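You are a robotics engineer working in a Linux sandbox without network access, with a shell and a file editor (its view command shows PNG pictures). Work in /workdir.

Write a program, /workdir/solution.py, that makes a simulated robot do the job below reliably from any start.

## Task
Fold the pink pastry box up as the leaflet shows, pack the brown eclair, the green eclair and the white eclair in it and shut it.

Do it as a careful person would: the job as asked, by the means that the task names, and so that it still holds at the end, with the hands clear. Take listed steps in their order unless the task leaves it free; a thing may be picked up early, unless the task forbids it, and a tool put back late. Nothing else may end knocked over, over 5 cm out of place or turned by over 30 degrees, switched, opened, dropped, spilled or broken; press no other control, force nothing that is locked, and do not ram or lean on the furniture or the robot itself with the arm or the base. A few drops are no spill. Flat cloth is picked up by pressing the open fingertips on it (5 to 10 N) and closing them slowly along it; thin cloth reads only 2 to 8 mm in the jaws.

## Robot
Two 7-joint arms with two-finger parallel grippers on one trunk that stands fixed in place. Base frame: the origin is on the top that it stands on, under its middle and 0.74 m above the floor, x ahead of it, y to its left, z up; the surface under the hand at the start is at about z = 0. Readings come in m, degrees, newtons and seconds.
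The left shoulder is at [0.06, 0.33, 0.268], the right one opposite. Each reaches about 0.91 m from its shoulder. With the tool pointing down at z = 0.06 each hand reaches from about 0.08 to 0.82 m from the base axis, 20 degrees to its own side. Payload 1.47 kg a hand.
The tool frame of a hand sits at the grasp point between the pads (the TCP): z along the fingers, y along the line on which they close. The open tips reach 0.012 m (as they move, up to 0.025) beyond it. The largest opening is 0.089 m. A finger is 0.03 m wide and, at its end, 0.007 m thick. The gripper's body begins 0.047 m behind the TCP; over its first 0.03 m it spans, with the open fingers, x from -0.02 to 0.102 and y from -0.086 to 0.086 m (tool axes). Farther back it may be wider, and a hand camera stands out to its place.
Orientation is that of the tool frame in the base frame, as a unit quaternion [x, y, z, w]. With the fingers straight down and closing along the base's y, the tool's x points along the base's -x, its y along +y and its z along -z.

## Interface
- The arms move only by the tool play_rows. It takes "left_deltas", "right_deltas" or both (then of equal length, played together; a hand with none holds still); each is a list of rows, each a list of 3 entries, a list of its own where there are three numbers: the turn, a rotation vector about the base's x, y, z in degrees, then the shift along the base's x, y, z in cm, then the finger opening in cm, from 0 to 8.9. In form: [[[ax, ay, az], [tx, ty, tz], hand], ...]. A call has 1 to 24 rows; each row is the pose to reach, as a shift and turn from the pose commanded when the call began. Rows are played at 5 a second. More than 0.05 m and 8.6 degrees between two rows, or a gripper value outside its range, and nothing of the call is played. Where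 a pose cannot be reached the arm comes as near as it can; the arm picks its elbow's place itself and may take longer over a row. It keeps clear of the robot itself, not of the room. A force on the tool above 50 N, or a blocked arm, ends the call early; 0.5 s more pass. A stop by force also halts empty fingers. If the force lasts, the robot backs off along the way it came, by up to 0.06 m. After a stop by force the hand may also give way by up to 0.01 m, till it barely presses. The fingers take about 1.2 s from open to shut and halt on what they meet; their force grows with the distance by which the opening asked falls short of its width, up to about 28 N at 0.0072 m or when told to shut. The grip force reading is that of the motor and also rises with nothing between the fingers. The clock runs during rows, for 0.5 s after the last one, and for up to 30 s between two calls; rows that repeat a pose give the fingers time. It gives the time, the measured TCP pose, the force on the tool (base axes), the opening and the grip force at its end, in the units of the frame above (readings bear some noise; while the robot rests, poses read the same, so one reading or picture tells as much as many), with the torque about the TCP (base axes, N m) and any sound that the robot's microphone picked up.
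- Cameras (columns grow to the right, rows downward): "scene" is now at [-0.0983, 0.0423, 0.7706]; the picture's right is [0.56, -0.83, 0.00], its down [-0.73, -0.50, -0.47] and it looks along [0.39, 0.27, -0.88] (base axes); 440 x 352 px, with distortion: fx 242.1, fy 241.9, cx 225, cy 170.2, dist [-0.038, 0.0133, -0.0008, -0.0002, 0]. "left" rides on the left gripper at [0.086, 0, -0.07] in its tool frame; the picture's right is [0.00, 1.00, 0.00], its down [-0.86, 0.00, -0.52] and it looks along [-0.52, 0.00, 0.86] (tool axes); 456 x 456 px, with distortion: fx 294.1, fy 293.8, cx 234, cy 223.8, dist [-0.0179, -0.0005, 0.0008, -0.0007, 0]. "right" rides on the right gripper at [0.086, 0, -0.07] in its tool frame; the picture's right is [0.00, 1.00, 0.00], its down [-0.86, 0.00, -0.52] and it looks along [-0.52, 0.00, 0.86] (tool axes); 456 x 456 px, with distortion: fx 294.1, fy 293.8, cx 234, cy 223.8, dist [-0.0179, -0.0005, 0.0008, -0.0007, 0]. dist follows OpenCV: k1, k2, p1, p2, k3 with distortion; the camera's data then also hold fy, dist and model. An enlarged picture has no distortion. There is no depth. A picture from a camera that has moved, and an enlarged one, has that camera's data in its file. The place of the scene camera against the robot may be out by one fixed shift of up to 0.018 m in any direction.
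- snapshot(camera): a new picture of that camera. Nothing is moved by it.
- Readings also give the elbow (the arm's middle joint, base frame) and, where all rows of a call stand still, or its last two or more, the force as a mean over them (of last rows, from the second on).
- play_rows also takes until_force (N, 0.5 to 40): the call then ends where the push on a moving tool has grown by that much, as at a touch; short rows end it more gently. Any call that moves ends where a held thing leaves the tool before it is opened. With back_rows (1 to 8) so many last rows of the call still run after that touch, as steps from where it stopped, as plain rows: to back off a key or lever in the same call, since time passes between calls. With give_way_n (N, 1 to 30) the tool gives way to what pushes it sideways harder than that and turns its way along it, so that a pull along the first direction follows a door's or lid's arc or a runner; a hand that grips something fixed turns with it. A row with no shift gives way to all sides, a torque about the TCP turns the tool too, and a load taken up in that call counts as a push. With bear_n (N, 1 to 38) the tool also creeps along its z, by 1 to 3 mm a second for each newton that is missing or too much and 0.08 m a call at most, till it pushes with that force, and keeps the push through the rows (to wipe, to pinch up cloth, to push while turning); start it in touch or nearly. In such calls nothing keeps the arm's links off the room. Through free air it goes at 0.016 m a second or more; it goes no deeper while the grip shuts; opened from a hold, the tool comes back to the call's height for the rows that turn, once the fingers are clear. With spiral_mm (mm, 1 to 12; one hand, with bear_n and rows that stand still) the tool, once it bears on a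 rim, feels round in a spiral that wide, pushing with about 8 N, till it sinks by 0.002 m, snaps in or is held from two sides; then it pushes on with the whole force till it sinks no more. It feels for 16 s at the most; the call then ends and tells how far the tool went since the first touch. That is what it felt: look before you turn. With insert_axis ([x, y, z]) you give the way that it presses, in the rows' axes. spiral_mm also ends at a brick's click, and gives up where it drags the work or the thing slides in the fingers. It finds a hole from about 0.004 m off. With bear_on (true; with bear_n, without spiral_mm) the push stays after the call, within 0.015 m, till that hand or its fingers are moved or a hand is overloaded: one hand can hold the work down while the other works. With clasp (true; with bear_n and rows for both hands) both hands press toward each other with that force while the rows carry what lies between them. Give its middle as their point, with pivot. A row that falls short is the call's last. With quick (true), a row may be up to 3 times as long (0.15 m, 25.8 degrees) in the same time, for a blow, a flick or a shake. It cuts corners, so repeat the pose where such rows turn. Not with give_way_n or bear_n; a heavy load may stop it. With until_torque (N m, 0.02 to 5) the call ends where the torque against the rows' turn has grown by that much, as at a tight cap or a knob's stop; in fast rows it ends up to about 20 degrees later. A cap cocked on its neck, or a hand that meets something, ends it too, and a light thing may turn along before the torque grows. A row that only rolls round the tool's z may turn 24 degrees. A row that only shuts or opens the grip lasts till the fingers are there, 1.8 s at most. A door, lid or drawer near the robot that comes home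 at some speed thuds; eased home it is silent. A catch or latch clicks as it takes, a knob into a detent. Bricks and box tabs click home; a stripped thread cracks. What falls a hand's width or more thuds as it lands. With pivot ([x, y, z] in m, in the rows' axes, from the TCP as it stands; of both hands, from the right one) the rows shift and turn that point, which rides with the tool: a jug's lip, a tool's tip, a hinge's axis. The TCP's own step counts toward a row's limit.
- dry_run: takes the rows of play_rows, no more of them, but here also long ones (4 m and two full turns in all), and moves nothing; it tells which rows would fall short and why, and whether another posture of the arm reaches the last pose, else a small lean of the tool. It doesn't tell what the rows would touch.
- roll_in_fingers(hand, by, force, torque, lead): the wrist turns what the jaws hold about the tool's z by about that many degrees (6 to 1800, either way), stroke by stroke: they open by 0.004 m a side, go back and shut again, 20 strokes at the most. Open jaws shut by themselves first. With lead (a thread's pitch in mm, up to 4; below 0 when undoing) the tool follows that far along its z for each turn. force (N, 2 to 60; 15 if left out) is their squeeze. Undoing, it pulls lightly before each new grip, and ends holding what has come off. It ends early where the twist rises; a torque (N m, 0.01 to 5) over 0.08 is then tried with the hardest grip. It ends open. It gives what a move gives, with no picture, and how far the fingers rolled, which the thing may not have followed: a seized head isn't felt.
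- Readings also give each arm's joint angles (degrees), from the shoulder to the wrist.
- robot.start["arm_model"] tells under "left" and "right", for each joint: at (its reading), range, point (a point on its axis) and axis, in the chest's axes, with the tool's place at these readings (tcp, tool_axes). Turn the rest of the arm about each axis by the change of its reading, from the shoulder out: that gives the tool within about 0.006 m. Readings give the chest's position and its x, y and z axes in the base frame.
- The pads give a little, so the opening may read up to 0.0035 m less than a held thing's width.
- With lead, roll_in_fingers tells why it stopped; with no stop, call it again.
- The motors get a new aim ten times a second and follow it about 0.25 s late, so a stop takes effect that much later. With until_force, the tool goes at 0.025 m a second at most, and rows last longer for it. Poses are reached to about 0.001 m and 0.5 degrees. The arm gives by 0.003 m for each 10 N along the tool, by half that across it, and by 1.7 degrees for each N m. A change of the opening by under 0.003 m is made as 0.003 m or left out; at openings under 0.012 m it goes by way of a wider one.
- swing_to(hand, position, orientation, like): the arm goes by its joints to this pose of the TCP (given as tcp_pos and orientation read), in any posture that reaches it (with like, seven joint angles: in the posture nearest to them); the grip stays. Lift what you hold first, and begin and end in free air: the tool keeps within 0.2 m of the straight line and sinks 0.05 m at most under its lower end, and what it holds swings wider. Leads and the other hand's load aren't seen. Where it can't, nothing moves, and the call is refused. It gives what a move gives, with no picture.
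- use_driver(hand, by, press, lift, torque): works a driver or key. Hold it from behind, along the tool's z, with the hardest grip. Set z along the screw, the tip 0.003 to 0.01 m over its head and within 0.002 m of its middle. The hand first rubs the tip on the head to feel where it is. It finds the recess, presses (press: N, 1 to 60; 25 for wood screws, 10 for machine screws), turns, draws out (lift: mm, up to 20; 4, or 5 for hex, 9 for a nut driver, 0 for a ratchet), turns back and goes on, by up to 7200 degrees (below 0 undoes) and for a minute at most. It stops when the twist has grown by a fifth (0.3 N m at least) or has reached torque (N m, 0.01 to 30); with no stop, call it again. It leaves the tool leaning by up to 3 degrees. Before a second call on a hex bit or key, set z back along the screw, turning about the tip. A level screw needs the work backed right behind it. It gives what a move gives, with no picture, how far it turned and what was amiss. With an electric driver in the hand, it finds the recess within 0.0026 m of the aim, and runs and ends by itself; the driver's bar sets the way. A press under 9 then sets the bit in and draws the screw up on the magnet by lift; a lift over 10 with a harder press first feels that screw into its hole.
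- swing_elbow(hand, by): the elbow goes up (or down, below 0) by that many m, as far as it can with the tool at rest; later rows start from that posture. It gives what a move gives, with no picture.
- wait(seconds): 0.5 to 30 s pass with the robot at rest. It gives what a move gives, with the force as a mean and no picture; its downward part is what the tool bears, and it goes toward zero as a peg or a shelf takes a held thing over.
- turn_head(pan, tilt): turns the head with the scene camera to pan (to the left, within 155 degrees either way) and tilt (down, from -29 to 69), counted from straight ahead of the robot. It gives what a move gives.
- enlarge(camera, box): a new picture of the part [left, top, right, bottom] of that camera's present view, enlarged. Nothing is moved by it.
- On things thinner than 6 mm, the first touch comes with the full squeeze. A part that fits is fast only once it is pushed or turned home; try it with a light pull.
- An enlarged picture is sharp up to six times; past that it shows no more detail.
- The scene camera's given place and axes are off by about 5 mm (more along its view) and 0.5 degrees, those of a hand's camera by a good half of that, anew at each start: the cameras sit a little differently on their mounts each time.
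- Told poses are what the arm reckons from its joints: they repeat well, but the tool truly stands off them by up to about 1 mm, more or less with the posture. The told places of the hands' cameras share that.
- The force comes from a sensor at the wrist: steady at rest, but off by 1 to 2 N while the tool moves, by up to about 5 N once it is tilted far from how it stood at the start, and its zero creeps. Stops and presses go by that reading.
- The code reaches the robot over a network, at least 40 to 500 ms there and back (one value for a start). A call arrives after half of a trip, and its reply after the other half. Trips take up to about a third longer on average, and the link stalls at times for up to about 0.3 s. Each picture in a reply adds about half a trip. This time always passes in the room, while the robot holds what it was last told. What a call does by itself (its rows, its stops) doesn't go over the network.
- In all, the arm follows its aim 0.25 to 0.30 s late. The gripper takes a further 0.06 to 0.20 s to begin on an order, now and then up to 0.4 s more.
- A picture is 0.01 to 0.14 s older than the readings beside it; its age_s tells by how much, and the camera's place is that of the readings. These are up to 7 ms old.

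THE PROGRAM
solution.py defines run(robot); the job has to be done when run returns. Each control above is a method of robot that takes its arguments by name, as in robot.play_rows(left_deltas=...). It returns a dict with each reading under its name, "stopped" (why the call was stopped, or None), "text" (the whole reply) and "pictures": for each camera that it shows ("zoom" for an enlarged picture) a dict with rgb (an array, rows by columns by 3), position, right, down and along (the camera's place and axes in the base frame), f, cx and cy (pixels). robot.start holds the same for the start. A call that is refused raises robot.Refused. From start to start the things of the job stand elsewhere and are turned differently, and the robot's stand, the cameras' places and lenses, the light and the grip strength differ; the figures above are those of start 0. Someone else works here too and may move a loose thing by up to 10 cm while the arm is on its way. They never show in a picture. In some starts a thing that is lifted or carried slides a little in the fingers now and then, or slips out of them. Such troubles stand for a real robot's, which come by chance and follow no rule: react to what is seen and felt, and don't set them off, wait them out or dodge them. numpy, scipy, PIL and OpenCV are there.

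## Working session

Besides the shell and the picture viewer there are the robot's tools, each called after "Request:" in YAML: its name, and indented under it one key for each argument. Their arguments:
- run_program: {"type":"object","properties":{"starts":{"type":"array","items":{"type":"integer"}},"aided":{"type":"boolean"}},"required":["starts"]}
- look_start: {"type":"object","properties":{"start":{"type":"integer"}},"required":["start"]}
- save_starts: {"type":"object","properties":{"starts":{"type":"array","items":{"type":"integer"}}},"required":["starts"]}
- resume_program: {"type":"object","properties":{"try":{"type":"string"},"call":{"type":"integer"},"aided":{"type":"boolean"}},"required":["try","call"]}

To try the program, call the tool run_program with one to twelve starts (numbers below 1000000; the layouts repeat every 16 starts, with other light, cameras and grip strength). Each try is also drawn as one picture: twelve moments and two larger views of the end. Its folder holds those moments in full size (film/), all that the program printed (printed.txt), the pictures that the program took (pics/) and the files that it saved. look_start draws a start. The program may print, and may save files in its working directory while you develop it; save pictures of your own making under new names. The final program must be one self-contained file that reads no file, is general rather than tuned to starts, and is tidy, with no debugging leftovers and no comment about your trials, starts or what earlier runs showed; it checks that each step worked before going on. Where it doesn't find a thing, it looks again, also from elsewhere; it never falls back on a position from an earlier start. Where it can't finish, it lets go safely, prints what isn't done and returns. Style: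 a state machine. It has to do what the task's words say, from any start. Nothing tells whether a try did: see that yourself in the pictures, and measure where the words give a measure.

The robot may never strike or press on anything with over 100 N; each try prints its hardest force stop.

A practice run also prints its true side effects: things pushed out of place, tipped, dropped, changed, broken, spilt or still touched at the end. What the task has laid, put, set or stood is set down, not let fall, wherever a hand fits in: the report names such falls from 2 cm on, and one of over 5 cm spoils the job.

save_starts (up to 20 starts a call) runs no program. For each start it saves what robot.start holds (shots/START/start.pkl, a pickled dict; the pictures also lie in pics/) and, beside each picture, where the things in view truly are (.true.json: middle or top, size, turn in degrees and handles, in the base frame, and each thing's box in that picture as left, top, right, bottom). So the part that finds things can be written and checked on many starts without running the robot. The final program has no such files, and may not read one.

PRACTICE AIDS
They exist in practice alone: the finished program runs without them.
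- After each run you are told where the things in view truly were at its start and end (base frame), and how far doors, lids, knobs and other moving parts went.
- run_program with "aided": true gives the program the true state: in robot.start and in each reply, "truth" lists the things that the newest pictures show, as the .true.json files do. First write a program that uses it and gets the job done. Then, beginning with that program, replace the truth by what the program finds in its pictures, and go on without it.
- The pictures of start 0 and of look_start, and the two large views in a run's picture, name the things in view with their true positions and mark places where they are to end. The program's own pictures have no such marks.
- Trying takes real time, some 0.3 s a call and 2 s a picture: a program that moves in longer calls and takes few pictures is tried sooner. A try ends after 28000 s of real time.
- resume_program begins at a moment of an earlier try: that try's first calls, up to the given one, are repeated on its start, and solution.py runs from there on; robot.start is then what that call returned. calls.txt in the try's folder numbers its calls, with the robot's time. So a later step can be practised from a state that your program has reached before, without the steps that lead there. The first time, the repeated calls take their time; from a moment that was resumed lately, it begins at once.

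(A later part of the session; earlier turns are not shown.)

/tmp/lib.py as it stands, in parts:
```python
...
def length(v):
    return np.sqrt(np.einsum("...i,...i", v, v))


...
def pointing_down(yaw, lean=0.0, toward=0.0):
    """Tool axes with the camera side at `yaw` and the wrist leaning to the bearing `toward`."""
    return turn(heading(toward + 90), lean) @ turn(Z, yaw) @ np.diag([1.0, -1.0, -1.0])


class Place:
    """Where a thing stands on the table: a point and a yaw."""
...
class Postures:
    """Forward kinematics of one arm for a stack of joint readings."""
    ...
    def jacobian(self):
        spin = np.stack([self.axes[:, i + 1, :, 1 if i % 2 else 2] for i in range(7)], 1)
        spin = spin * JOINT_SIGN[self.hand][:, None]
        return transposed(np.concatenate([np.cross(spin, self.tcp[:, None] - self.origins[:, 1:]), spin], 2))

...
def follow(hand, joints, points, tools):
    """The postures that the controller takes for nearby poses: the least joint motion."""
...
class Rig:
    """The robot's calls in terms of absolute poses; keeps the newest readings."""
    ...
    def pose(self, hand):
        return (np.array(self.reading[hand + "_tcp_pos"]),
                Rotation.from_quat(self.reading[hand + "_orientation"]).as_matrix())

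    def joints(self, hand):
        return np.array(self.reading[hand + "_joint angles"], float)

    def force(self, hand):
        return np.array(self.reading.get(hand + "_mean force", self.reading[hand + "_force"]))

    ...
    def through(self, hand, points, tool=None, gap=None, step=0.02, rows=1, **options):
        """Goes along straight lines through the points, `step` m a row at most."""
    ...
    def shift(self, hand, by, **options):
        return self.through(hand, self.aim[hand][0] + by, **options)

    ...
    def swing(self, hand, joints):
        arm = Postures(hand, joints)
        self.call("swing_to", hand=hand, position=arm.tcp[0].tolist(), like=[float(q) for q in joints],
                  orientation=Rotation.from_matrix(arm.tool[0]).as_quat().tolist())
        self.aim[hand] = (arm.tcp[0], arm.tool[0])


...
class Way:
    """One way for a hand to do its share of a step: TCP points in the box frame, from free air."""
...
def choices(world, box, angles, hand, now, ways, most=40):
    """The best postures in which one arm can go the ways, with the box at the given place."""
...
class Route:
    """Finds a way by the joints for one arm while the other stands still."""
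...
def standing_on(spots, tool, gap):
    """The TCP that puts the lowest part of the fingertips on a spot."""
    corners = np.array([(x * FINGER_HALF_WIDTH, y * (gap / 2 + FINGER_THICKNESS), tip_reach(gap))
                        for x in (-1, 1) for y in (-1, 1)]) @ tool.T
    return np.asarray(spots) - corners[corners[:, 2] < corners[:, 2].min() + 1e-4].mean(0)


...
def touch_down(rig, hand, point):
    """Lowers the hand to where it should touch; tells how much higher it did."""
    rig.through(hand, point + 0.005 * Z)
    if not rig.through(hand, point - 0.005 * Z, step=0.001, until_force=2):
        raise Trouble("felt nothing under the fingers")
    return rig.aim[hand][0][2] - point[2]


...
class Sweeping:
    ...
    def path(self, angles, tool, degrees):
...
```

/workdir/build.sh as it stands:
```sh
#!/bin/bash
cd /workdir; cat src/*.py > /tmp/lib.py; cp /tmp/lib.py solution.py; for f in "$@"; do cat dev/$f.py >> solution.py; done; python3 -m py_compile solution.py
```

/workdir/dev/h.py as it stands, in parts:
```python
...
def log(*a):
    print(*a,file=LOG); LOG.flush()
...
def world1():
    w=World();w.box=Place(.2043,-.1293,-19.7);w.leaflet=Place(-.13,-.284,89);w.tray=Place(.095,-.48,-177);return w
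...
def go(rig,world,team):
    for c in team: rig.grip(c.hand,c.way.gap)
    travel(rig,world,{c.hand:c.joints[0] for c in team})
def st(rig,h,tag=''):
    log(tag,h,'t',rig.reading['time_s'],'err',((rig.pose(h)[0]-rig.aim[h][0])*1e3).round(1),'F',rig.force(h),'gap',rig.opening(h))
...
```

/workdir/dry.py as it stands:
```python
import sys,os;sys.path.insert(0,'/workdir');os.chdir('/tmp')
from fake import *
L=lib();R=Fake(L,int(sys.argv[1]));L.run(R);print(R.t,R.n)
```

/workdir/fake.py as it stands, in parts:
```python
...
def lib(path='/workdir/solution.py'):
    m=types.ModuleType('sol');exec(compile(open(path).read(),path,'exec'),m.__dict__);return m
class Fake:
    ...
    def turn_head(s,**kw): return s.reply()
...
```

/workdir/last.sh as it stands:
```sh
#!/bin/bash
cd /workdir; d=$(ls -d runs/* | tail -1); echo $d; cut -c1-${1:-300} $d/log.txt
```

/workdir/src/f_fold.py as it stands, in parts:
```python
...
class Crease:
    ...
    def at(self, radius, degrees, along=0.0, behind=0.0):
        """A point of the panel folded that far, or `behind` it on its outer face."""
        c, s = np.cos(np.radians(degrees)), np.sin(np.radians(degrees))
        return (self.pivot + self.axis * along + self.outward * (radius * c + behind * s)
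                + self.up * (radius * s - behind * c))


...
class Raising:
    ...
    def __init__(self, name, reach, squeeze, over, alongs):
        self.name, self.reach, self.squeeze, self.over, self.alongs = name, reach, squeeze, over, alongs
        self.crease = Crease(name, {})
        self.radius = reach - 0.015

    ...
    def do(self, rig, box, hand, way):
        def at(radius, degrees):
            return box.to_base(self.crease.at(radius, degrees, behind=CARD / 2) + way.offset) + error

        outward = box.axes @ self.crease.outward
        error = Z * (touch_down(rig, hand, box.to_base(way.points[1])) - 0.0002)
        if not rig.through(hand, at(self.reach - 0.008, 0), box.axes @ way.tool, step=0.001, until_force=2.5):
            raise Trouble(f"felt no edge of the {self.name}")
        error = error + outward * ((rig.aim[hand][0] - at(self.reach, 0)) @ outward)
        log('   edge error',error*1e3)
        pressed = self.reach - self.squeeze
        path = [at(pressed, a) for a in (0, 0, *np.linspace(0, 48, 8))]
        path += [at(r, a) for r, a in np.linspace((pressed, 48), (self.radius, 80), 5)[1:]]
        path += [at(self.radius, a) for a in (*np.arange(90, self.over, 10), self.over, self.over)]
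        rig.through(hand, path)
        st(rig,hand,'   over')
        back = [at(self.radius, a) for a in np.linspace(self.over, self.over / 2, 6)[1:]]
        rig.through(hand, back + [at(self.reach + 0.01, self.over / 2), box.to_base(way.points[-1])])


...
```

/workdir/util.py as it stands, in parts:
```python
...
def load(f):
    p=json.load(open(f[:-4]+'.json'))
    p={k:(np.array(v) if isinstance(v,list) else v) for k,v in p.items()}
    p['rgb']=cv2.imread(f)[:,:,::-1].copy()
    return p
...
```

Request:
run_program:
  starts: [1]
  aided: true

```text
start 1: the program crashed; ended at 33 s after 14 calls; force stops 1, the hardest at 54 N; side effects: sus box is still touched; picture: runs/018_start1/film.png
truly, at the start (base frame, m): pink pastry box middle [0.204, -0.129, 0.002], turned -20.0 degrees; eclair middle [0.161, -0.476, 0.017], turned -180.0 degrees; pink pastry box inside top [0.205, -0.128, 0.003], turned -20.0 degrees; eclair middle [0.095, -0.48, 0.017], turned -177.0 degrees; eclair middle [0.029, -0.484, 0.017], turned -174.0 degrees; pink pastry box right back ear middle [0.332, -0.075, 0.002], turned to 0.0 degrees (shut 90.0, open 0.0); pink pastry box right lid wing middle [0.354, 0.016, 0.002], turned to 0.0 degrees (shut 90.0, open 0.0); pink pastry box right side middle [0.301, -0.164, 0.002], turned to -0.0 degrees (shut 90.0, open 0.0); pink pastry box lid middle [0.267, 0.044, 0.002], turned to 0.0 degrees (shut 90.0, open 0.0); pink pastry box back wall middle [0.236, -0.04, 0.002], turned to -0.0 degrees (shut 90.0, open 0.0); pink pastry box lid flap middle [0.296, 0.124, 0.002], turned to 0.0 degrees (shut 90.0, open 0.0); pink pastry box right front ear middle [0.268, -0.253, 0.002], turned to -0.0 degrees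 (shut 90.0, open 0.0); eclair tray middle [0.095, -0.48, 0.005], turned -177.0 degrees; pink pastry box left lid wing middle [0.182, 0.078, 0.002], turned to 0.0 degrees (shut 90.0, open 0.0); pink pastry box front wall middle [0.172, -0.219, 0.002], turned to -0.0 degrees (shut 90.0, open 0.0); pink pastry box left back ear middle [0.14, -0.006, 0.002], turned to 0.0 degrees (shut 90.0, open 0.0)
truly, at the end (base frame, m): pink pastry box middle [0.199, -0.13, 0.002], turned -17.0 degrees; eclair middle [0.029, -0.484, 0.017], turned -174.0 degrees; pink pastry box left side middle [0.102, -0.1, 0.002], turned to 0.1 degrees (shut 90.0, open 0.0); pink pastry box right back ear middle [0.316, -0.068, 0.021], turned to 0.0 degrees (shut 90.0, open 0.0); pink pastry box right side middle [0.288, -0.158, 0.021], turned to 49.0 degrees (shut 90.0, open 0.0); pink pastry box left front ear middle [0.074, -0.191, 0.002], turned to 0.0 degrees (shut 90.0, open 0.0); pink pastry box front wall middle [0.171, -0.221, 0.002], turned to 0.0 degrees (shut 90.0, open 0.0); pink pastry box wall top middle [0.163, -0.248, 0.002], turned to -0.0 degrees (shut 90.0, open 0.0); pink pastry box back wall middle [0.227, -0.04, 0.002], turned to 0.0 degrees (shut 90.0, open 0.0); pink pastry box inner wall middle [0.154, -0.276, 0.002], turned to -0.0 degrees (shut 90.0, open 0.0); pink pastry box left back ear middle [0.13, -0.01, 0.002], turned to 0.2 degrees (shut 90.0, open 0.0); pink pastry box right front ear middle [0.26, -0.249, 0.021], turned to 0.0 degrees (shut 90.0, open 0.0); pink pastry box right lid wing middle [0.342, 0.022, 0.002], turned to 0.0 degrees (shut 90.0, open 0.0); pink pastry box lid middle [0.254, 0.046, 0.002], turned to -0.0 degrees (shut 90.0, open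 0.0); pink pastry box left lid wing middle [0.168, 0.076, 0.002], turned to 0.0 degrees (shut 90.0, open 0.0); pink pastry box lid flap middle [0.279, 0.127, 0.002], turned to -0.0 degrees (shut 90.0, open 0.0)
truly, parts that move: pink pastry box right back ear turns from 90 (shut) to 0 (open) degrees: 0 at the start, 0 to 0 on the way, 0 at the end; pink pastry box right lid wing turns from 90 (shut) to 0 (open) degrees: 0 at the start, 0 to 0 on the way, 0 at the end; pink pastry box right side turns from 90 (shut) to 0 (open) degrees: -0 at the start, -0 to 51.3 on the way, 49 at the end; pink pastry box lid turns from 90 (shut) to 0 (open) degrees: 0 at the start, 0 to 0 on the way, -0 at the end; pink pastry box back wall turns from 90 (shut) to 0 (open) degrees: -0 at the start, -0 to -0 on the way, 0 at the end; pink pastry box lid flap turns from 90 (shut) to 0 (open) degrees: 0 at the start, 0 to 0 on the way, -0 at the end; pink pastry box right front ear turns from 90 (shut) to 0 (open) degrees: -0 at the start, -0 to -0 on the way, 0 at the end; pink pastry box left lid wing turns from 90 (shut) to 0 (open) degrees: 0 at the start, 0 to 0 on the way, 0 at the end
Traceback (most recent call last):
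  File "solution.py", line 794, in run
    step(rig,w,Raising('right side',.051,.008,139,(-.045,0,.045)),[(-.055,-.04),(-.055,.05)],180)
    ~~~~^^^^^^^^^^^^^^^^^^^^^^^^^^^^^^^^^^^^^^^^^^^^^^^^^^^^^^^^^^^^^^^^^^^^^^^^^^^^^^^^^^^^^^^^^
  File "solution.py", line 789, in step
    hold(rig,w,hd,force);fold.do(rig,w.box,wk.hand,wk.way,**kw);let_go(rig,w,hd)
                         ~~~~~~~^^^^^^^^^^^^^^^^^^^^^^^^^^^^^^^
  File "solution.py", line 675, in do
    rig.through(hand, path)
    ~~~~~~~~~~~^^^^^^^^^^^^
  File "solution.py", line 344, in through
    return self.play(hand, poses, gap, **options)
           ~~~~~~~~~^^^^^^^^^^^^^^^^^^^^^^^^^^^^^
  File "solution.py", line 325, in play
    if self.call("play_rows", **{hand + "_deltas": rows}, **options):
       ~~~~~~~~~^^^^^^^^^^^^^^^^^^^^^^^^^^^^^^^^^^^^^^^^^^^^^^^^^^^^
  File "solution.py", line 719, in _logged
    try: return _call(self,name,**kw)
                ~~~~~^^^^^^^^^^^^^^^^
  File "solution.py", line 313, in call
    raise Trouble(stopped)
<run_path>.Trouble: stopped in row 19 (right hand): the force on the tool passed its limit at 54 N (the readings are from after the stop); the commanded pose is now the measured one
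```

```bash
cd /workdir && ./last.sh 200 | grep -v plan
```

```text
runs/018_start1
   right [  5.   5.  34. 134. -15.  61.  68.] z [-0.   -0.34 -0.94] x [ 1. -0. -0.] 0.53 1.3
   left [117.  16. -38. 123.  14.  45. -84.] z [ 0.  0. -1.] x [-0.71 -0.71  0.  ] 0.41 1.3
   edge error [ 0.7226 -0.2587 -0.3707]
  NOTE stops so far : 1, the hardest at 54 N
```

```bash
cd /workdir && python3 - <<'E'
s=open('src/f_fold.py').read()
a=s.index("        pressed = self.reach - self.squeeze");b=s.index("        st(rig,hand,'   over')")
s=s[:a]+'''        arc = (0, 0, *np.arange(0, 40, 6.5), *np.linspace(48, self.over, 12), self.over)
        rig.through(hand, [at(np.interp(a, (20, 75), (self.reach - self.squeeze, self.radius)), a) for a in arc])
'''+s[b:]
s=s.replace("self.radius = reach - 0.015","self.radius = reach - 0.7 * squeeze")
open('src/f_fold.py','w').write(s)
E
./build.sh h t3; python3 dry.py 1
```

```text
134.90545587282733 91
```

Request:
run_program:
  starts: [1]
  aided: true

```text
start 1: the program ran to its end; ended at 169 s after 91 calls; force stops 0; side effects: none; picture: runs/019_start1/film.png
truly, at the start (base frame, m): pink pastry box middle [0.204, -0.129, 0.002], turned -20.0 degrees; eclair middle [0.161, -0.476, 0.017], turned -180.0 degrees; pink pastry box inside top [0.205, -0.128, 0.003], turned -20.0 degrees; eclair middle [0.095, -0.48, 0.017], turned -177.0 degrees; eclair middle [0.029, -0.484, 0.017], turned -174.0 degrees; pink pastry box right back ear middle [0.332, -0.075, 0.002], turned to 0.0 degrees (shut 90.0, open 0.0); pink pastry box right lid wing middle [0.354, 0.016, 0.002], turned to 0.0 degrees (shut 90.0, open 0.0); pink pastry box right side middle [0.301, -0.164, 0.002], turned to -0.0 degrees (shut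 90.0, open 0.0); pink pastry box lid middle [0.267, 0.044, 0.002], turned to 0.0 degrees (shut 90.0, open 0.0); pink pastry box back wall middle [0.236, -0.04, 0.002], turned to -0.0 degrees (shut 90.0, open 0.0); pink pastry box lid flap middle [0.296, 0.124, 0.002], turned to 0.0 degrees (shut 90.0, open 0.0); pink pastry box right front ear middle [0.268, -0.253, 0.002], turned to -0.0 degrees (shut 90.0, open 0.0); eclair tray middle [0.095, -0.48, 0.005], turned -177.0 degrees; pink pastry box left lid wing middle [0.182, 0.078, 0.002], turned to 0.0 degrees (shut 90.0, open 0.0); pink pastry box front wall middle [0.172, -0.219, 0.002], turned to -0.0 degrees (shut 90.0, open 0.0); pink pastry box left back ear middle [0.14, -0.006, 0.002], turned to 0.0 degrees (shut 90.0, open 0.0)
truly, at the end (base frame, m): pink pastry box middle [0.273, -0.021, 0.002], turned 1.0 degrees; pink pastry box inside top [0.273, -0.02, 0.003], turned 1.0 degrees; eclair middle [0.029, -0.484, 0.017], turned -174.0 degrees; pink pastry box right back ear middle [0.333, 0.055, 0.036], turned to 71.3 degrees (shut 90.0, open 0.0); pink pastry box inner wall middle [0.276, -0.174, 0.002], turned to 0.2 degrees (shut 90.0, open 0.0); pink pastry box wall top middle [0.276, -0.145, 0.002], turned to -0.2 degrees (shut 90.0, open 0.0); pink pastry box front wall middle [0.275, -0.116, 0.002], turned to 0.0 degrees (shut 90.0, open 0.0); pink pastry box right front ear middle [0.336, -0.096, 0.036], turned to 70.2 degrees (shut 90.0, open 0.0); pink pastry box back wall middle [0.271, 0.073, 0.002], turned to -0.1 degrees (shut 90.0, open 0.0); pink pastry box right side middle [0.36, -0.02, 0.025], turned to 67.2 degrees (shut 90.0, open 0.0); pink pastry box right lid wing middle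 [0.361, 0.167, 0.002], turned to 0.0 degrees (shut 90.0, open 0.0); pink pastry box lid middle [0.27, 0.163, 0.002], turned to 0.1 degrees (shut 90.0, open 0.0); pink pastry box left front ear middle [0.173, -0.118, 0.002], turned to 0.1 degrees (shut 90.0, open 0.0); pink pastry box left back ear middle [0.17, 0.071, 0.002], turned to 0.1 degrees (shut 90.0, open 0.0); pink pastry box left side middle [0.171, -0.023, 0.002], turned to 0.1 degrees (shut 90.0, open 0.0); pink pastry box left lid wing middle [0.179, 0.164, 0.002], turned to 0.0 degrees (shut 90.0, open 0.0)
truly, parts that move: pink pastry box right back ear turns from 90 (shut) to 0 (open) degrees: 0 at the start, -1.1 to 71.3 on the way, 71.3 at the end; pink pastry box right lid wing turns from 90 (shut) to 0 (open) degrees: 0 at the start, 0 to 0 on the way, 0 at the end; pink pastry box right side turns from 90 (shut) to 0 (open) degrees: -0 at the start, -0 to 134.8 on the way, 67.2 at the end; pink pastry box lid turns from 90 (shut) to 0 (open) degrees: 0 at the start, -0.1 to 0.1 on the way, 0.1 at the end; pink pastry box back wall turns from 90 (shut) to 0 (open) degrees: -0 at the start, -0.1 to 0.2 on the way, -0.1 at the end; pink pastry box lid flap turns from 90 (shut) to 0 (open) degrees: 0 at the start, 0 to 0 on the way, 0 at the end; pink pastry box right front ear turns from 90 (shut) to 0 (open) degrees: -0 at the start, -1.1 to 70.3 on the way, 70.2 at the end; pink pastry box left lid wing turns from 90 (shut) to 0 (open) degrees: 0 at the start, 0 to 0 on the way, 0 at the end
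```

```bash
cd /workdir && ./last.sh 200 | grep -v plan
```

```text
runs/019_start1
   right [  5.   5.  34. 134. -15.  61.  68.] z [-0.   -0.34 -0.94] x [ 1. -0. -0.] 0.53 1.3
   left [117.  16. -38. 123.  14.  45. -84.] z [ 0.  0. -1.] x [-0.71 -0.71  0.  ] 0.41 1.3
   edge error [ 0.8933 -0.3198 -0.5707]
   over right t 33.1 err [ 0.8 -0.2  0.5] F [ 2.1 -0.9  2.9] gap 0.0
right side t 38.4 box [ 0.2034 -0.1302] -18.6 15 tilt 0 {'rs': 68.9, 'rfe': -1.1, 'rbe': -1.1} FL [ 0.1 -0.2 -0.3] FR [ 0.   0.2 -0.2]
carry left [ 88.  23. -25. 111.  13.  49. -52.] 0.1273209935832872
pinch left t 49.9 err [-0.3 -0.7  1.1] F [-0.42 -0.04  1.32] gap 0.0028
carried left t 54.6 err [-0.2 -0.3  1. ] F [-0.7 -1.   3.7] gap 0.0028
carried t 61.1 box [ 0.2731 -0.0198] -0.4 13 tilt 0 {'rs': 69.0, 'rfe': -1.1, 'rbe': -1.1} FL [ 0.  -0.1 -0.4] FR [-0.1  0.3  0. ]
   right [  1.  42.  97. 143. 128. -57. -44.] z [ 0.  0. -1.] x [ 1. -0.  0.] 1.44 1.1
   left [ 29.   8.  12. 128.  13.  60. -12.] z [-0.34  0.   -0.94] x [ 0.66 -0.71 -0.24] 0.4 1.1
   edge error [ 1.3398 -0.0085 -0.0586]
   over right t 89.8 err [-0.4 -0.1 -0.6] F [-0.2  0.3 -0.1] gap 0.0
left side t 95.1 box [ 0.2762 -0.0216] 0.7 15 tilt 0 {'rs': 68.8, 'rfe': -1.1, 'rbe': -1.1} FL [1.3 0.  0.6] FR [ 0.   0.1 -0.1]
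   right [-20.  37. 106. 148. 135. -54. -60.] z [ 0.  0. -1.] x [1. 0. 0.] 0.12 0.9
   left [ 22. -16.  -3. 155.  18.  55. -52.] z [-0.3  -0.17 -0.94] x [ 0.5  -0.87 -0.  ] 0.49 0.9
left front ear t 113.3 box [ 0.2762 -0.0217] 0.7 14 tilt 0 {'rs': 68.8, 'rbe': -1.1} FL [0.8 0.1 0.2] FR [-0.1  0.1 -0.2]
   right [-11.  36.  62. 111. 142. -57. -52.] z [ 0.  0. -1.] x [ 0.5  -0.87  0.  ] 0.29 0.9
   left [ 22. -16.  -3. 155.  17.  55. -52.] z [-0.3  -0.17 -0.94] x [ 0.5  -0.87 -0.  ] 0.3 0.9
right front ear t 131.1 box [ 0.2752 -0.0217] 0.4 14 tilt 0 {'rs': 64.7, 'rfe': 70.3, 'rbe': -1.1} FL [1.  0.2 0.4] FR [-0.1  0.2 -0.2]
   left [ 67. -28.   7. 165.   5.  43. -20.] z [ 0.  0. -1.] x [-0. -1.  0.] 0.95 1.0
   right [-43.  30.  96. 142. 139. -50. -52.] z [ 0.  0. -1.] x [ 0.71 -0.71  0.  ] 0.18 1.0
left back ear t 149.4 box [ 0.2752 -0.0217] 0.4 15 tilt 0 {'rs': 64.7, 'rfe': 70.3, 'rbe': -1.0} FL [-0.1 -0.5 -0.3] FR [0.1 0.  0.2]
   left [ 46.   3.  -8. 136.   1.  41. -52.] z [ 0.  0. -1.] x [-0. -1.  0.] 0.18 0.9
   right [-43.  30.  96. 142. 139. -50. -52.] z [ 0.  0. -1.] x [ 0.71 -0.71  0.  ] 0.01 0.9
right back ear t 168.2 box [ 0.2734 -0.0213] 1.1 14 tilt 0 {'rs': 67.2, 'rfe': 70.2, 'rbe': 71.3} FL [-0.2 -0.4 -0.4] FR [-0.1 -0.1  0. ]
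```

```bash
cd /workdir && cat > dev/t4.py <<'E'
def run(robot):
    rig=Rig(robot);w=world1();robot.turn_head(pan=0,tilt=-25)
    rig.swing('right',np.array([0,-15,0,119,0,76,91.]));D=[]
    for h,spot,tool,like in (('left',[.25,.25,0],pointing_down(0),[0,0,0,150,0,30,0]),('left',[.3,-.33,0],pointing_down(40,20,90),[60,30,0,60,0,70,0]),('right',[.1,.12,0],pointing_down(0),[1,42,97,143,128,-57,-44]),('right',[.3,-.33,0],pointing_down(70,30,0),[0,0,0,150,0,30,0])):
        p=standing_on(spot,tool,0);c=choices(w,Place(0,0,0),{},h,np.array(like),[Way([p+.06*Z,p],tool,0)])
        c=min(c,key=lambda c:length(c.joints[0]-like));go(rig,w,[c]);log(c.joints[0])
        touch_down(rig,h,p);p=rig.aim[h][0]
        for d in ([0,0,3],[0,0,-3],[0,0,-7],[3,0,-7],[0,3,-7],[-3,0,-7],[0,-3,-7],[0,0,3]):
            rig.through(h,p+np.array(d)/1000,tool);rig.shift(h,0*Z,rows=2);st(rig,h,d)
            D.append((h,rig.joints(h),rig.aim[h],rig.pose(h),rig.force(h),rig.reading[h+'_wrist_torque']))
        rig.shift(h,.06*Z)
    pickle.dump(D,open('d.pkl','wb'))
E
./build.sh h t4; python3 dry.py 1
```

```text
Traceback (most recent call last):
  File "/workdir/dry.py", line 3, in <module>
    L=lib();R=Fake(L,int(sys.argv[1]));L.run(R);print(R.t,R.n)
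                                       ~~~~~^^^
  File "/workdir/solution.py", line 793, in run
    c=min(c,key=lambda c:length(c.joints[0]-like));go(rig,w,[c]);log(c.joints[0])
                                                   ~~^^^^^^^^^^^
  File "/workdir/solution.py", line 761, in go
    travel(rig,world,{c.hand:c.joints[0] for c in team})
    ~~~~~~^^^^^^^^^^^^^^^^^^^^^^^^^^^^^^^^^^^^^^^^^^^^^^
  File "/workdir/solution.py", line 576, in travel
    raise Trouble("no free way for the arms")
sol.Trouble: no free way for the arms
```

Request:
run_program:
  starts: [1]
  aided: true

```text
start 1: the program crashed; ended at 67 s after 48 calls; force stops 0; side effects: none; picture: runs/020_start1/film.png
truly, at the start (base frame, m): pink pastry box middle [0.204, -0.129, 0.002], turned -20.0 degrees; eclair middle [0.161, -0.476, 0.017], turned -180.0 degrees; pink pastry box inside top [0.205, -0.128, 0.003], turned -20.0 degrees; eclair middle [0.095, -0.48, 0.017], turned -177.0 degrees; eclair middle [0.029, -0.484, 0.017], turned -174.0 degrees; pink pastry box right back ear middle [0.332, -0.075, 0.002], turned to 0.0 degrees (shut 90.0, open 0.0); pink pastry box right lid wing middle [0.354, 0.016, 0.002], turned to 0.0 degrees (shut 90.0, open 0.0); pink pastry box right side middle [0.301, -0.164, 0.002], turned to -0.0 degrees (shut 90.0, open 0.0); pink pastry box lid middle [0.267, 0.044, 0.002], turned to 0.0 degrees (shut 90.0, open 0.0); pink pastry box back wall middle [0.236, -0.04, 0.002], turned to -0.0 degrees (shut 90.0, open 0.0); pink pastry box lid flap middle [0.296, 0.124, 0.002], turned to 0.0 degrees (shut 90.0, open 0.0); pink pastry box right front ear middle [0.268, -0.253, 0.002], turned to -0.0 degrees (shut 90.0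, open 0.0); eclair tray middle [0.095, -0.48, 0.005], turned -177.0 degrees; pink pastry box left lid wing middle [0.182, 0.078, 0.002], turned to 0.0 degrees (shut 90.0, open 0.0); pink pastry box front wall middle [0.172, -0.219, 0.002], turned to -0.0 degrees (shut 90.0, open 0.0); pink pastry box left back ear middle [0.14, -0.006, 0.002], turned to 0.0 degrees (shut 90.0, open 0.0)
truly, at the end (base frame, m): pink pastry box middle [0.204, -0.129, 0.002], turned -20.0 degrees; pink pastry box right front ear middle [0.268, -0.253, 0.002], turned to -0.0 degrees (shut 90.0, open 0.0); pink pastry box front wall middle [0.172, -0.219, 0.002], turned to -0.0 degrees (shut 90.0, open 0.0); pink pastry box right side middle [0.301, -0.164, 0.002], turned to -0.0 degrees (shut 90.0, open 0.0); pink pastry box right back ear middle [0.332, -0.075, 0.002], turned to 0.0 degrees (shut 90.0, open 0.0); pink pastry box back wall middle [0.236, -0.04, 0.002], turned to -0.0 degrees (shut 90.0, open 0.0); pink pastry box left side middle [0.108, -0.095, 0.002], turned to -0.0 degrees (shut 90.0, open 0.0); pink pastry box right lid wing middle [0.354, 0.016, 0.002], turned to 0.0 degrees (shut 90.0, open 0.0); pink pastry box left back ear middle [0.14, -0.006, 0.002], turned to 0.0 degrees (shut 90.0, open 0.0); pink pastry box lid middle [0.267, 0.044, 0.002], turned to 0.0 degrees (shut 90.0, open 0.0); pink pastry box left lid wing middle [0.182, 0.078, 0.002], turned to 0.0 degrees (shut 90.0, open 0.0)
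truly, parts that move: pink pastry box right back ear turns from 90 (shut) to 0 (open) degrees: 0 at the start, 0 to 0 on the way, 0 at the end; pink pastry box right lid wing turns from 90 (shut) to 0 (open) degrees: 0 at the start, 0 to 0 on the way, 0 at the end; pink pastry box right side turns from 90 (shut) to 0 (open) degrees: -0 at the start, -0 to -0 on the way, -0 at the end; pink pastry box lid turns from 90 (shut) to 0 (open) degrees: 0 at the start, 0 to 0 on the way, 0 at the end; pink pastry box back wall turns from 90 (shut) to 0 (open) degrees: -0 at the start, -0 to -0 on the way, -0 at the end; pink pastry box lid flap turns from 90 (shut) to 0 (open) degrees: 0 at the start, 0 to 0 on the way, 0 at the end; pink pastry box right front ear turns from 90 (shut) to 0 (open) degrees: -0 at the start, -0 to -0 on the way, -0 at the end; pink pastry box left lid wing turns from 90 (shut) to 0 (open) degrees: 0 at the start, 0 to 0 on the way, 0 at the end
Traceback (most recent call last):
  File "solution.py", line 793, in run
    c=min(c,key=lambda c:length(c.joints[0]-like));go(rig,w,[c]);log(c.joints[0])
                                                   ~~^^^^^^^^^^^
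  File "solution.py", line 761, in go
    travel(rig,world,{c.hand:c.joints[0] for c in team})
    ~~~~~~^^^^^^^^^^^^^^^^^^^^^^^^^^^^^^^^^^^^^^^^^^^^^^
  File "solution.py", line 576, in travel
    raise Trouble("no free way for the arms")
<run_path>.Trouble: no free way for the arms
```

```bash
cd /workdir && cat > /tmp/a.py <<'E'
import sys;sys.path.insert(0,'/workdir')
from fake import *
import glob
L=lib();D=pickle.load(open(sorted(glob.glob('/workdir/runs/*/d.pkl'))[-1],'rb'))
A=[];b=[]
for i,(h,q,aim,pose,F,T) in enumerate(D):
    e=np.r_[pose[0]-aim[0],Rotation.from_matrix(pose[1]@aim[1].T).as_rotvec()];W=np.r_[F,T]
    if i%8==0: e0,W0=e,W;continue
    e=e-e0;W=W-W0;J=L.Postures(h,q).jacobian()[0];s=np.array([1,1,1,.2,.2,.2])
    cols=[J[:,k]*(J[:,k]@W) for k in range(7)]+[np.r_[W[:3],0,0,0],np.r_[0,0,0,W[3:]],np.r_[pose[1][:,2]*(pose[1][:,2]@W[:3]),0,0,0]]
    A.append(np.array(cols).T*s[:,None]);b.append(e*s)
for n in (7,10):
    M=np.vstack(A)[:,:n];v=np.concatenate(b);x=np.linalg.lstsq(M,v,rcond=None)[0];print(1/x,np.std(v)*1e3,np.std(M@x-v)*1e3,np.abs(M@x-v).max()*1e3)
E
cd /tmp; python3 a.py; /workdir/last.sh 120 | head -20
```

```text
runs/020_start1
[-65.1539  41.8708 109.9534 157.3942 128.3578 -53.1381 -92.    ]
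[0, 0, 3] left t 18.5 err [-0.4 -1.1 -0.1] F [ 0.04  0.16 -0.17] gap 0.0
[0, 0, -3] left t 20.6 err [-0.4 -1.4  2.8] F [-2.34 -0.04 10.99] gap 0.0
[0, 0, -7] left t 22.8 err [-0.4 -1.5  6.8] F [-4.82  0.37 25.71] gap 0.0
[3, 0, -7] left t 25.0 err [-3.3 -1.4  6.8] F [-12.17  -0.84  27.99] gap 0.0
[0, 3, -7] left t 27.1 err [-0.3 -4.2  6.8] F [-6.52 -5.55 26.09] gap 0.0
[-3, 0, -7] left t 29.3 err [ 2.6 -1.4  6.8] F [ 2.07  1.49 24.28] gap 0.0
[0, -3, -7] left t 31.5 err [-0.3  1.3  6.8] F [-3.58  6.83 26.73] gap 0.0
[0, 0, 3] left t 33.6 err [-0.2 -0.5  0.1] F [-0.03  0.   -0.29] gap 0.0
[ 69.5822  42.5219  -0.1464  85.7738  12.7116  33.5296 100.    ]
[0, 0, 3] left t 47.8 err [-0.1  0.   0.1] F [-0.53  0.23 -0.64] gap 0.0
[0, 0, -3] left t 49.9 err [ 0.2 -0.3  2.9] F [-0.92  0.64  3.22] gap 0.0
[0, 0, -7] left t 52.1 err [ 0.2 -0.4  6.8] F [-2.75  4.81  8.86] gap 0.0
[3, 0, -7] left t 54.3 err [-1.8 -1.5  6.9] F [-4.09  4.53  8.7 ] gap 0.0
[0, 3, -7] left t 56.4 err [ 0.9 -3.5  6.9] F [ 0.07 -3.19  5.42] gap 0.0
[-3, 0, -7] left t 58.6 err [ 3.9 -0.8  6.8] F [1.47 2.04 7.21] gap 0.0
[0, -3, -7] left t 60.8 err [ 1.3 -0.4  6.9] F [-1.81  5.28  8.32] gap 0.0
[0, 0, 3] left t 63.0 err [0.2 0.6 0.1] F [-0.59  0.24 -0.72] gap 0.0Traceback (most recent call last):
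  File "/tmp/a.py", line 7, in <module>
    e=np.r_[pose[0]-aim[0],Rotation.from_matrix(pose[1]@aim[1].T).as_rotvec()];W=np.r_[F,T]
            ~~~~~~~^~~~~~~
TypeError: unsupported operand type(s) for -: 'dict' and 'dict'
```

```bash
cd /workdir && cat > /tmp/b.py <<'E'
import sys;sys.path.insert(0,'/workdir')
from fake import *
L=lib();R=Fake(L,1)
I=L.Route.__init__;F=L.Route.find
def i(s,*a): I(s,*a);print(s.hand,s.ends.round().tolist(),s.end_gaps)
def f(s): r=F(s);print(' found',r and len(r));return r
L.Route.__init__=i;L.Route.find=f
L.run(R)
E
cd /tmp; python3 b.py 2>&1 | tail -32 | head -22
```

```text
left [[41.0, 18.0, 6.0, 90.0, -2.0, 72.0, -134.0], [-65.0, 42.0, 110.0, 157.0, 128.0, -53.0, -92.0]] [0.141  0.0313]
 found 2
left [[-66.0, 41.0, 111.0, 157.0, 130.0, -53.0, -93.0], [70.0, 43.0, -0.0, 86.0, 13.0, 34.0, 100.0]] [0.0314 0.0552]
 found 3
right [[0.0, -15.0, 0.0, 119.0, 0.0, 76.0, 91.0], [49.0, 47.0, 56.0, 97.0, 136.0, -61.0, -60.0]] [ 0.0997 -0.0727]
left [[70.0, 42.0, -0.0, 86.0, 13.0, 34.0, 100.0], [20.0, -10.0, 0.0, 100.0, 0.0, 90.0, 100.0]] [0.0587 0.141 ]
right [[0.0, -15.0, 0.0, 119.0, 0.0, 76.0, 91.0], [49.0, 47.0, 56.0, 97.0, 136.0, -61.0, -60.0]] [ 0.1263 -0.0121]
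left [[70.0, 42.0, -0.0, 86.0, 13.0, 34.0, 100.0], [20.0, -25.0, 0.0, 120.0, 0.0, 85.0, 100.0]] [0.0587 0.141 ]
right [[0.0, -15.0, 0.0, 119.0, 0.0, 76.0, 91.0], [49.0, 47.0, 56.0, 97.0, 136.0, -61.0, -60.0]] [ 0.1263 -0.0016]
left [[70.0, 42.0, -0.0, 86.0, 13.0, 34.0, 100.0], [0.0, -10.0, 0.0, 100.0, 0.0, 90.0, 100.0]] [0.0587 0.141 ]
right [[0.0, -15.0, 0.0, 119.0, 0.0, 76.0, 91.0], [49.0, 47.0, 56.0, 97.0, 136.0, -61.0, -60.0]] [ 0.1263 -0.032 ]
left [[70.0, 42.0, -0.0, 86.0, 13.0, 34.0, 100.0], [0.0, -25.0, 0.0, 120.0, 0.0, 85.0, 100.0]] [0.0587 0.141 ]
right [[0.0, -15.0, 0.0, 119.0, 0.0, 76.0, 91.0], [49.0, 47.0, 56.0, 97.0, 136.0, -61.0, -60.0]] [ 0.1263 -0.026 ]
left [[70.0, 42.0, -0.0, 86.0, 13.0, 34.0, 100.0], [-20.0, -10.0, 0.0, 100.0, 0.0, 90.0, 100.0]] [0.0587 0.141 ]
right [[0.0, -15.0, 0.0, 119.0, 0.0, 76.0, 91.0], [49.0, 47.0, 56.0, 97.0, 136.0, -61.0, -60.0]] [ 0.1263 -0.0324]
left [[70.0, 42.0, -0.0, 86.0, 13.0, 34.0, 100.0], [-20.0, -25.0, 0.0, 120.0, 0.0, 85.0, 100.0]] [0.0587 0.141 ]
right [[0.0, -15.0, 0.0, 119.0, 0.0, 76.0, 91.0], [49.0, 47.0, 56.0, 97.0, 136.0, -61.0, -60.0]] [ 0.1263 -0.0361]
Traceback (most recent call last):
  File "/tmp/b.py", line 8, in <module>
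    L.run(R)
    ~~~~~^^^
  File "/workdir/solution.py", line 793, in run
```

```bash
cd /workdir && cat > /tmp/a.py <<'E'
import sys;sys.path.insert(0,'/workdir')
from fake import *
import re
L=lib();lines=open('/workdir/runs/020_start1/log.txt').read().splitlines()
num=lambda s:np.array(s.split(),float)
A=[];b=[]
for k in (0,9):
    q=num(lines[k][1:-1]);a=L.Postures('left',q);q=L.follow('left',q[None],a.tcp-[0,0,.06],a.tool)[0];a=L.Postures('left',q);J=a.jacobian()[0]
    r=-L.standing_on([0,0,0],a.tool[0],0)
    rows=[[num(x) for x in re.findall(r'(?:err|F) \[(.*?)\]',l)] for l in lines[k+1:k+9]]
    for e,F in rows[1:-1]:
        e=(e-rows[-1][0])/1e3;F=F-rows[-1][1];W=np.r_[F,np.cross(r,F)]
        A.append(np.array([J[:3,i]*(J[:,i]@W) for i in range(7)]).T);b.append(e)
M=np.vstack(A);v=np.concatenate(b)
from scipy.optimize import nnls
x=nnls(M,v)[0];print(1/x,np.std(M@x-v)*1e3)
x=1/np.array([1500,1500,1000,1000,1000,800,800.]);s=(M@x)@v/((M@x)@(M@x));print(s,np.std(M@x*s-v)*1e3)
G=np.zeros((7,3));G[:2,0]=G[2:5,1]=G[5:,2]=1;x=nnls(M@G,v)[0];print(1/x,np.std(M@G@x-v)*1e3)
G=np.zeros((7,3));G[:2,0]=G[2:4,1]=G[4:,2]=1;x=nnls(M@G,v)[0];print(1/x,np.std(M@G@x-v)*1e3)
E
cd /tmp; python3 a.py
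```

```text
[      inf  707.0019  177.5326 1889.2464  175.8526  191.5416       inf] 1.7466438969259432
1.748198758900414 2.1701008466354574
[1250.0561  435.7785  290.5189] 2.1290035404806384
[1235.2924  444.6062  277.2873] 2.107816245523171/tmp/a.py:16: RuntimeWarning: divide by zero encountered in divide
  x=nnls(M,v)[0];print(1/x,np.std(M@x-v)*1e3)
```

```bash
cd /workdir && sed -i "s/('right',\[.1,.12,0\]/('right',[.1,-.02,0.003]/" dev/t4.py && ./build.sh h t4 && python3 dry.py 1
```

```text
Traceback (most recent call last):
  File "/workdir/dry.py", line 3, in <module>
    L=lib();R=Fake(L,int(sys.argv[1]));L.run(R);print(R.t,R.n)
                                       ~~~~~^^^
  File "/workdir/solution.py", line 793, in run
    c=min(c,key=lambda c:length(c.joints[0]-like));go(rig,w,[c]);log(c.joints[0])
ValueError: min() iterable argument is empty
```

```bash
cd /workdir && sed -i "s/('right',\[.1,-.02,0.003\]/('right',[.14,-.02,0.003]/" dev/t4.py && ./build.sh h t4 && python3 dry.py 1
```

```text
113.54497020411283 96
```

Request:
run_program:
  starts: [1]
  aided: true

```text
start 1: the program ran to its end; ended at 128 s after 95 calls; force stops 0; side effects: none; picture: runs/021_start1/film.png
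truly, at the start (base frame, m): pink pastry box middle [0.204, -0.129, 0.002], turned -20.0 degrees; eclair middle [0.161, -0.476, 0.017], turned -180.0 degrees; pink pastry box inside top [0.205, -0.128, 0.003], turned -20.0 degrees; eclair middle [0.095, -0.48, 0.017], turned -177.0 degrees; eclair middle [0.029, -0.484, 0.017], turned -174.0 degrees; pink pastry box right back ear middle [0.332, -0.075, 0.002], turned to 0.0 degrees (shut 90.0, open 0.0); pink pastry box right lid wing middle [0.354, 0.016, 0.002], turned to 0.0 degrees (shut 90.0, open 0.0); pink pastry box right side middle [0.301, -0.164, 0.002], turned to -0.0 degrees (shut 90.0, open 0.0); pink pastry box lid middle [0.267, 0.044, 0.002], turned to 0.0 degrees (shut 90.0, open 0.0); pink pastry box back wall middle [0.236, -0.04, 0.002], turned to -0.0 degrees (shut 90.0, open 0.0); pink pastry box lid flap middle [0.296, 0.124, 0.002], turned to 0.0 degrees (shut 90.0, open 0.0); pink pastry box right front ear middle [0.268, -0.253, 0.002], turned to -0.0 degrees (shut 90.0, open 0.0); eclair tray middle [0.095, -0.48, 0.005], turned -177.0 degrees; pink pastry box left lid wing middle [0.182, 0.078, 0.002], turned to 0.0 degrees (shut 90.0, open 0.0); pink pastry box front wall middle [0.172, -0.219, 0.002], turned to -0.0 degrees (shut 90.0, open 0.0); pink pastry box left back ear middle [0.14, -0.006, 0.002], turned to 0.0 degrees (shut 90.0, open 0.0)
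truly, at the end (base frame, m): eclair middle [0.161, -0.476, 0.017], turned -180.0 degrees; eclair middle [0.095, -0.48, 0.017], turned -177.0 degrees; eclair middle [0.029, -0.484, 0.017], turned -174.0 degrees; pink pastry box right front ear middle [0.269, -0.253, 0.002], turned to -0.0 degrees (shut 90.0, open 0.0); pink pastry box inner wall middle [0.153, -0.273, 0.002], turned to -0.0 degrees (shut 90.0, open 0.0); pink pastry box wall top middle [0.163, -0.246, 0.002], turned to -0.0 degrees (shut 90.0, open 0.0); pink pastry box right side middle [0.301, -0.164, 0.002], turned to -0.0 degrees (shut 90.0, open 0.0); pink pastry box front wall middle [0.173, -0.219, 0.002], turned to 0.0 degrees (shut 90.0, open 0.0); eclair tray middle [0.095, -0.48, 0.005], turned -177.0 degrees; pink pastry box right back ear middle [0.332, -0.075, 0.002], turned to 0.0 degrees (shut 90.0, open 0.0); pink pastry box left front ear middle [0.076, -0.185, 0.002], turned to -0.0 degrees (shut 90.0, open 0.0); pink pastry box right lid wing middle [0.353, 0.016, 0.002], turned to -0.0 degrees (shut 90.0, open 0.0); pink pastry box lid middle [0.266, 0.044, 0.002], turned to -0.0 degrees (shut 90.0, open 0.0); leaflet middle [-0.13, -0.284, 0.133], turned 89.0 degrees; pink pastry box lid flap middle [0.295, 0.124, 0.002], turned to -0.0 degrees (shut 90.0, open 0.0)
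truly, parts that move: pink pastry box right back ear turns from 90 (shut) to 0 (open) degrees: 0 at the start, 0 to 0 on the way, 0 at the end; pink pastry box right lid wing turns from 90 (shut) to 0 (open) degrees: 0 at the start, 0 to 0 on the way, -0 at the end; pink pastry box right side turns from 90 (shut) to 0 (open) degrees: -0 at the start, -0 to -0 on the way, -0 at the end; pink pastry box lid turns from 90 (shut) to 0 (open) degrees: 0 at the start, 0 to 0 on the way, -0 at the end; pink pastry box back wall turns from 90 (shut) to 0 (open) degrees: -0 at the start, -0 to 0.1 on the way, 0 at the end; pink pastry box lid flap turns from 90 (shut) to 0 (open) degrees: 0 at the start, 0 to 0 on the way, -0 at the end; pink pastry box right front ear turns from 90 (shut) to 0 (open) degrees: -0 at the start, -0 to -0 on the way, -0 at the end; pink pastry box left lid wing turns from 90 (shut) to 0 (open) degrees: 0 at the start, 0 to 0 on the way, 0 at the end
```

```bash
cd /workdir && cat > /tmp/a.py <<'E'
import sys;sys.path.insert(0,'/workdir')
from fake import *
import glob
L=lib();D=pickle.load(open(sorted(glob.glob('/workdir/runs/*/d.pkl'))[-1],'rb'))
A=[];b=[]
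for i,(h,q,aim,pose,F,T) in enumerate(D):
    e=np.r_[pose[0]-aim[0],Rotation.from_matrix(pose[1]@aim[1].T).as_rotvec()];W=np.r_[F,T]
    if i%8==0: e0,W0=e,W;continue
    e=e-e0;W=W-W0;J=L.Postures(h,q).jacobian()[0];s=np.array([1,1,1,.2,.2,.2])
    if i%8 in(2,3,4): print((e[:3]*1e3).round(1),np.degrees(e[3:]).round(2),W.round(2))
    cols=[J[:,k]*(J[:,k]@W) for k in range(7)]+[np.r_[W[:3],0,0,0],np.r_[0,0,0,W[3:]],np.r_[pose[1][:,2]*(pose[1][:,2]@W[:3]),0,0,0]]
    A.append(np.array(cols).T*s[:,None]);b.append(e*s)
for n in (7,10):
    M=np.vstack(A)[:,:n];v=np.concatenate(b);x=np.linalg.lstsq(M,v,rcond=None)[0];print(1/x,np.std(v)*1e3,np.std(M@x-v)*1e3,np.abs(M@x-v).max()*1e3)
E
cd /tmp; python3 a.py
```

```text
[-0.2 -0.5  6.7] [ 0.46  0.11 -0.11] [-3.77  2.25 25.95  0.07  0.11  0.04]
[-3.1 -0.5  6.7] [ 0.46  0.23 -0.11] [-11.22   0.73  28.05   0.05   0.06   0.07]
[-0.1 -3.3  6.7] [-0.11  0.11 -0.23] [-6.29 -4.85 26.15 -0.05  0.12  0.03]
[ 0.5 -0.9  6.7] [-0.07 -0.14  0.03] [-2.21  4.55  9.46  0.16 -0.03  0.05]
[-1.5 -2.1  7. ] [-0.15  0.05 -0.12] [-3.66  4.44  9.52  0.15  0.03  0.05]
[ 1.2 -4.2  6.9] [-0.76 -0.31 -0.16] [ 0.27 -3.55  6.28 -0.07 -0.07 -0.03]
[0.2 0.4 6.8] [-0.11 -0.11  0.11] [-0.11 -4.53 19.53 -0.11  0.05 -0.01]
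[-2.5  0.5  6.8] [-0.11  0.23  0.23] [-5.62 -4.69 20.36 -0.13  0.07 -0.07]
[ 0.1 -1.3  6.7] [-0.46 -0.23  0.11] [ 1.34 -7.8  21.13 -0.19  0.04  0.01]
[0.3 0.  6.1] [0.43 0.88 0.09] [-5.83 -0.63 25.06  0.3   0.2   0.07]
[-2.4 -0.1  6.5] [0.44 1.13 0.25] [-8.75 -0.64 26.72  0.31  0.33  0.11]
[ 0.4 -2.9  6.6] [0.08 0.76 0.11] [-4.97 -8.55 25.57  0.06  0.19  0.14]
[-505.1331  644.9405  207.5982 1044.042   195.7371  229.7134   38.2937] 2.4663611965808174 1.3875759688670657 4.975561733484348
[5311.827  1302.4128  479.0716  680.2189  627.2868  569.7438 -213.3259 7829.0545   29.1325 9320.9663] 2.4663611965808174 0.40064380906842084 1.2295618786981608
```

```bash
cd /workdir && cat >> /tmp/a.py <<'E'
print()
for groups in ([[1/1500,1/1500,1e-3,1e-3,1e-3,1/800,1/800]],[[1,1,0,0,0,0,0],[0,0,1,1,1,0,0],[0,0,0,0,0,1,1]],[[1,0,0,0,0,0,0],[0,1,0,0,0,0,0],[0,0,1,1,1,0,0],[0,0,0,0,0,1,1]]):
  G=np.zeros((10,len(groups)+3));G[:7,:-3]=np.array(groups).T;G[7:,-3:]=np.eye(3)
  for sel in (slice(0,6),slice(0,3)):
    M=np.vstack([a[sel] for a in A])@G;v=np.concatenate([k[sel] for k in b]);x=np.linalg.lstsq(M,v,rcond=None)[0];print(1/(x+1e-12),np.std(M@x-v)*1e3,np.abs(M@x-v).max()*1e3)
print(((M@x-v)*1e3).reshape(-1,7,3)[:,[0,1,2,3,4,5]].round(1).reshape(4,-1))
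E
cd /tmp; python3 a.py | tail -10
```

```text
[   0.7601 7687.4913   30.507  9060.818 ] 0.45670528488390194 1.4000105368779032
[7.5322e-01 7.7329e+03 1.2179e+12 9.0495e+03] 0.46507036564866866 1.1251532008947618
[1526.2059  590.6355  593.8707 7877.2093   30.5168 8811.8142] 0.41804502959043843 1.2960615835020035
[1.2751e+03 6.4763e+02 1.4950e+03 5.9068e+03 1.0000e+12 1.3808e+04] 0.3547342540202086 0.7466290507621232
[1880.0532 1514.5508  588.0053  593.3039 7798.1562   30.562  8943.2606] 0.4174986996112467 1.3008566120192562
[1.8167e+03 1.2608e+03 6.4141e+02 1.4969e+03 5.8177e+03 1.0000e+12 1.4466e+04] 0.35119186017448295 0.7572609024927234
[[ 0.3  0.3  0.4  0.3  0.4  0.3 -0.3  0.6  0.3 -0.1  0.3  0.6  0.3  0.2  0.4 -0.3  0.3  0.2]
 [-0.1 -0.1  0.7 -0.5 -0.4  0.1 -0.1  0.4 -0.3 -0.6 -0.2  0.6 -0.4 -0.   0.1 -0.3  0.  -0.3]
 [-0.2  0.  -0.2 -0.5 -0.1 -0.7 -0.4 -0.3 -0.4  0.2 -0.1 -0.5 -0.3 -0.1 -0.5  0.   0.1 -0.1]
 [-0.2 -0.2  0.4 -0.1 -0.   0.2  0.7  0.  -0.3  0.3 -0.1 -0.2 -0.8 -0.2 -0.3  0.6  0.3 -0.3]]
```

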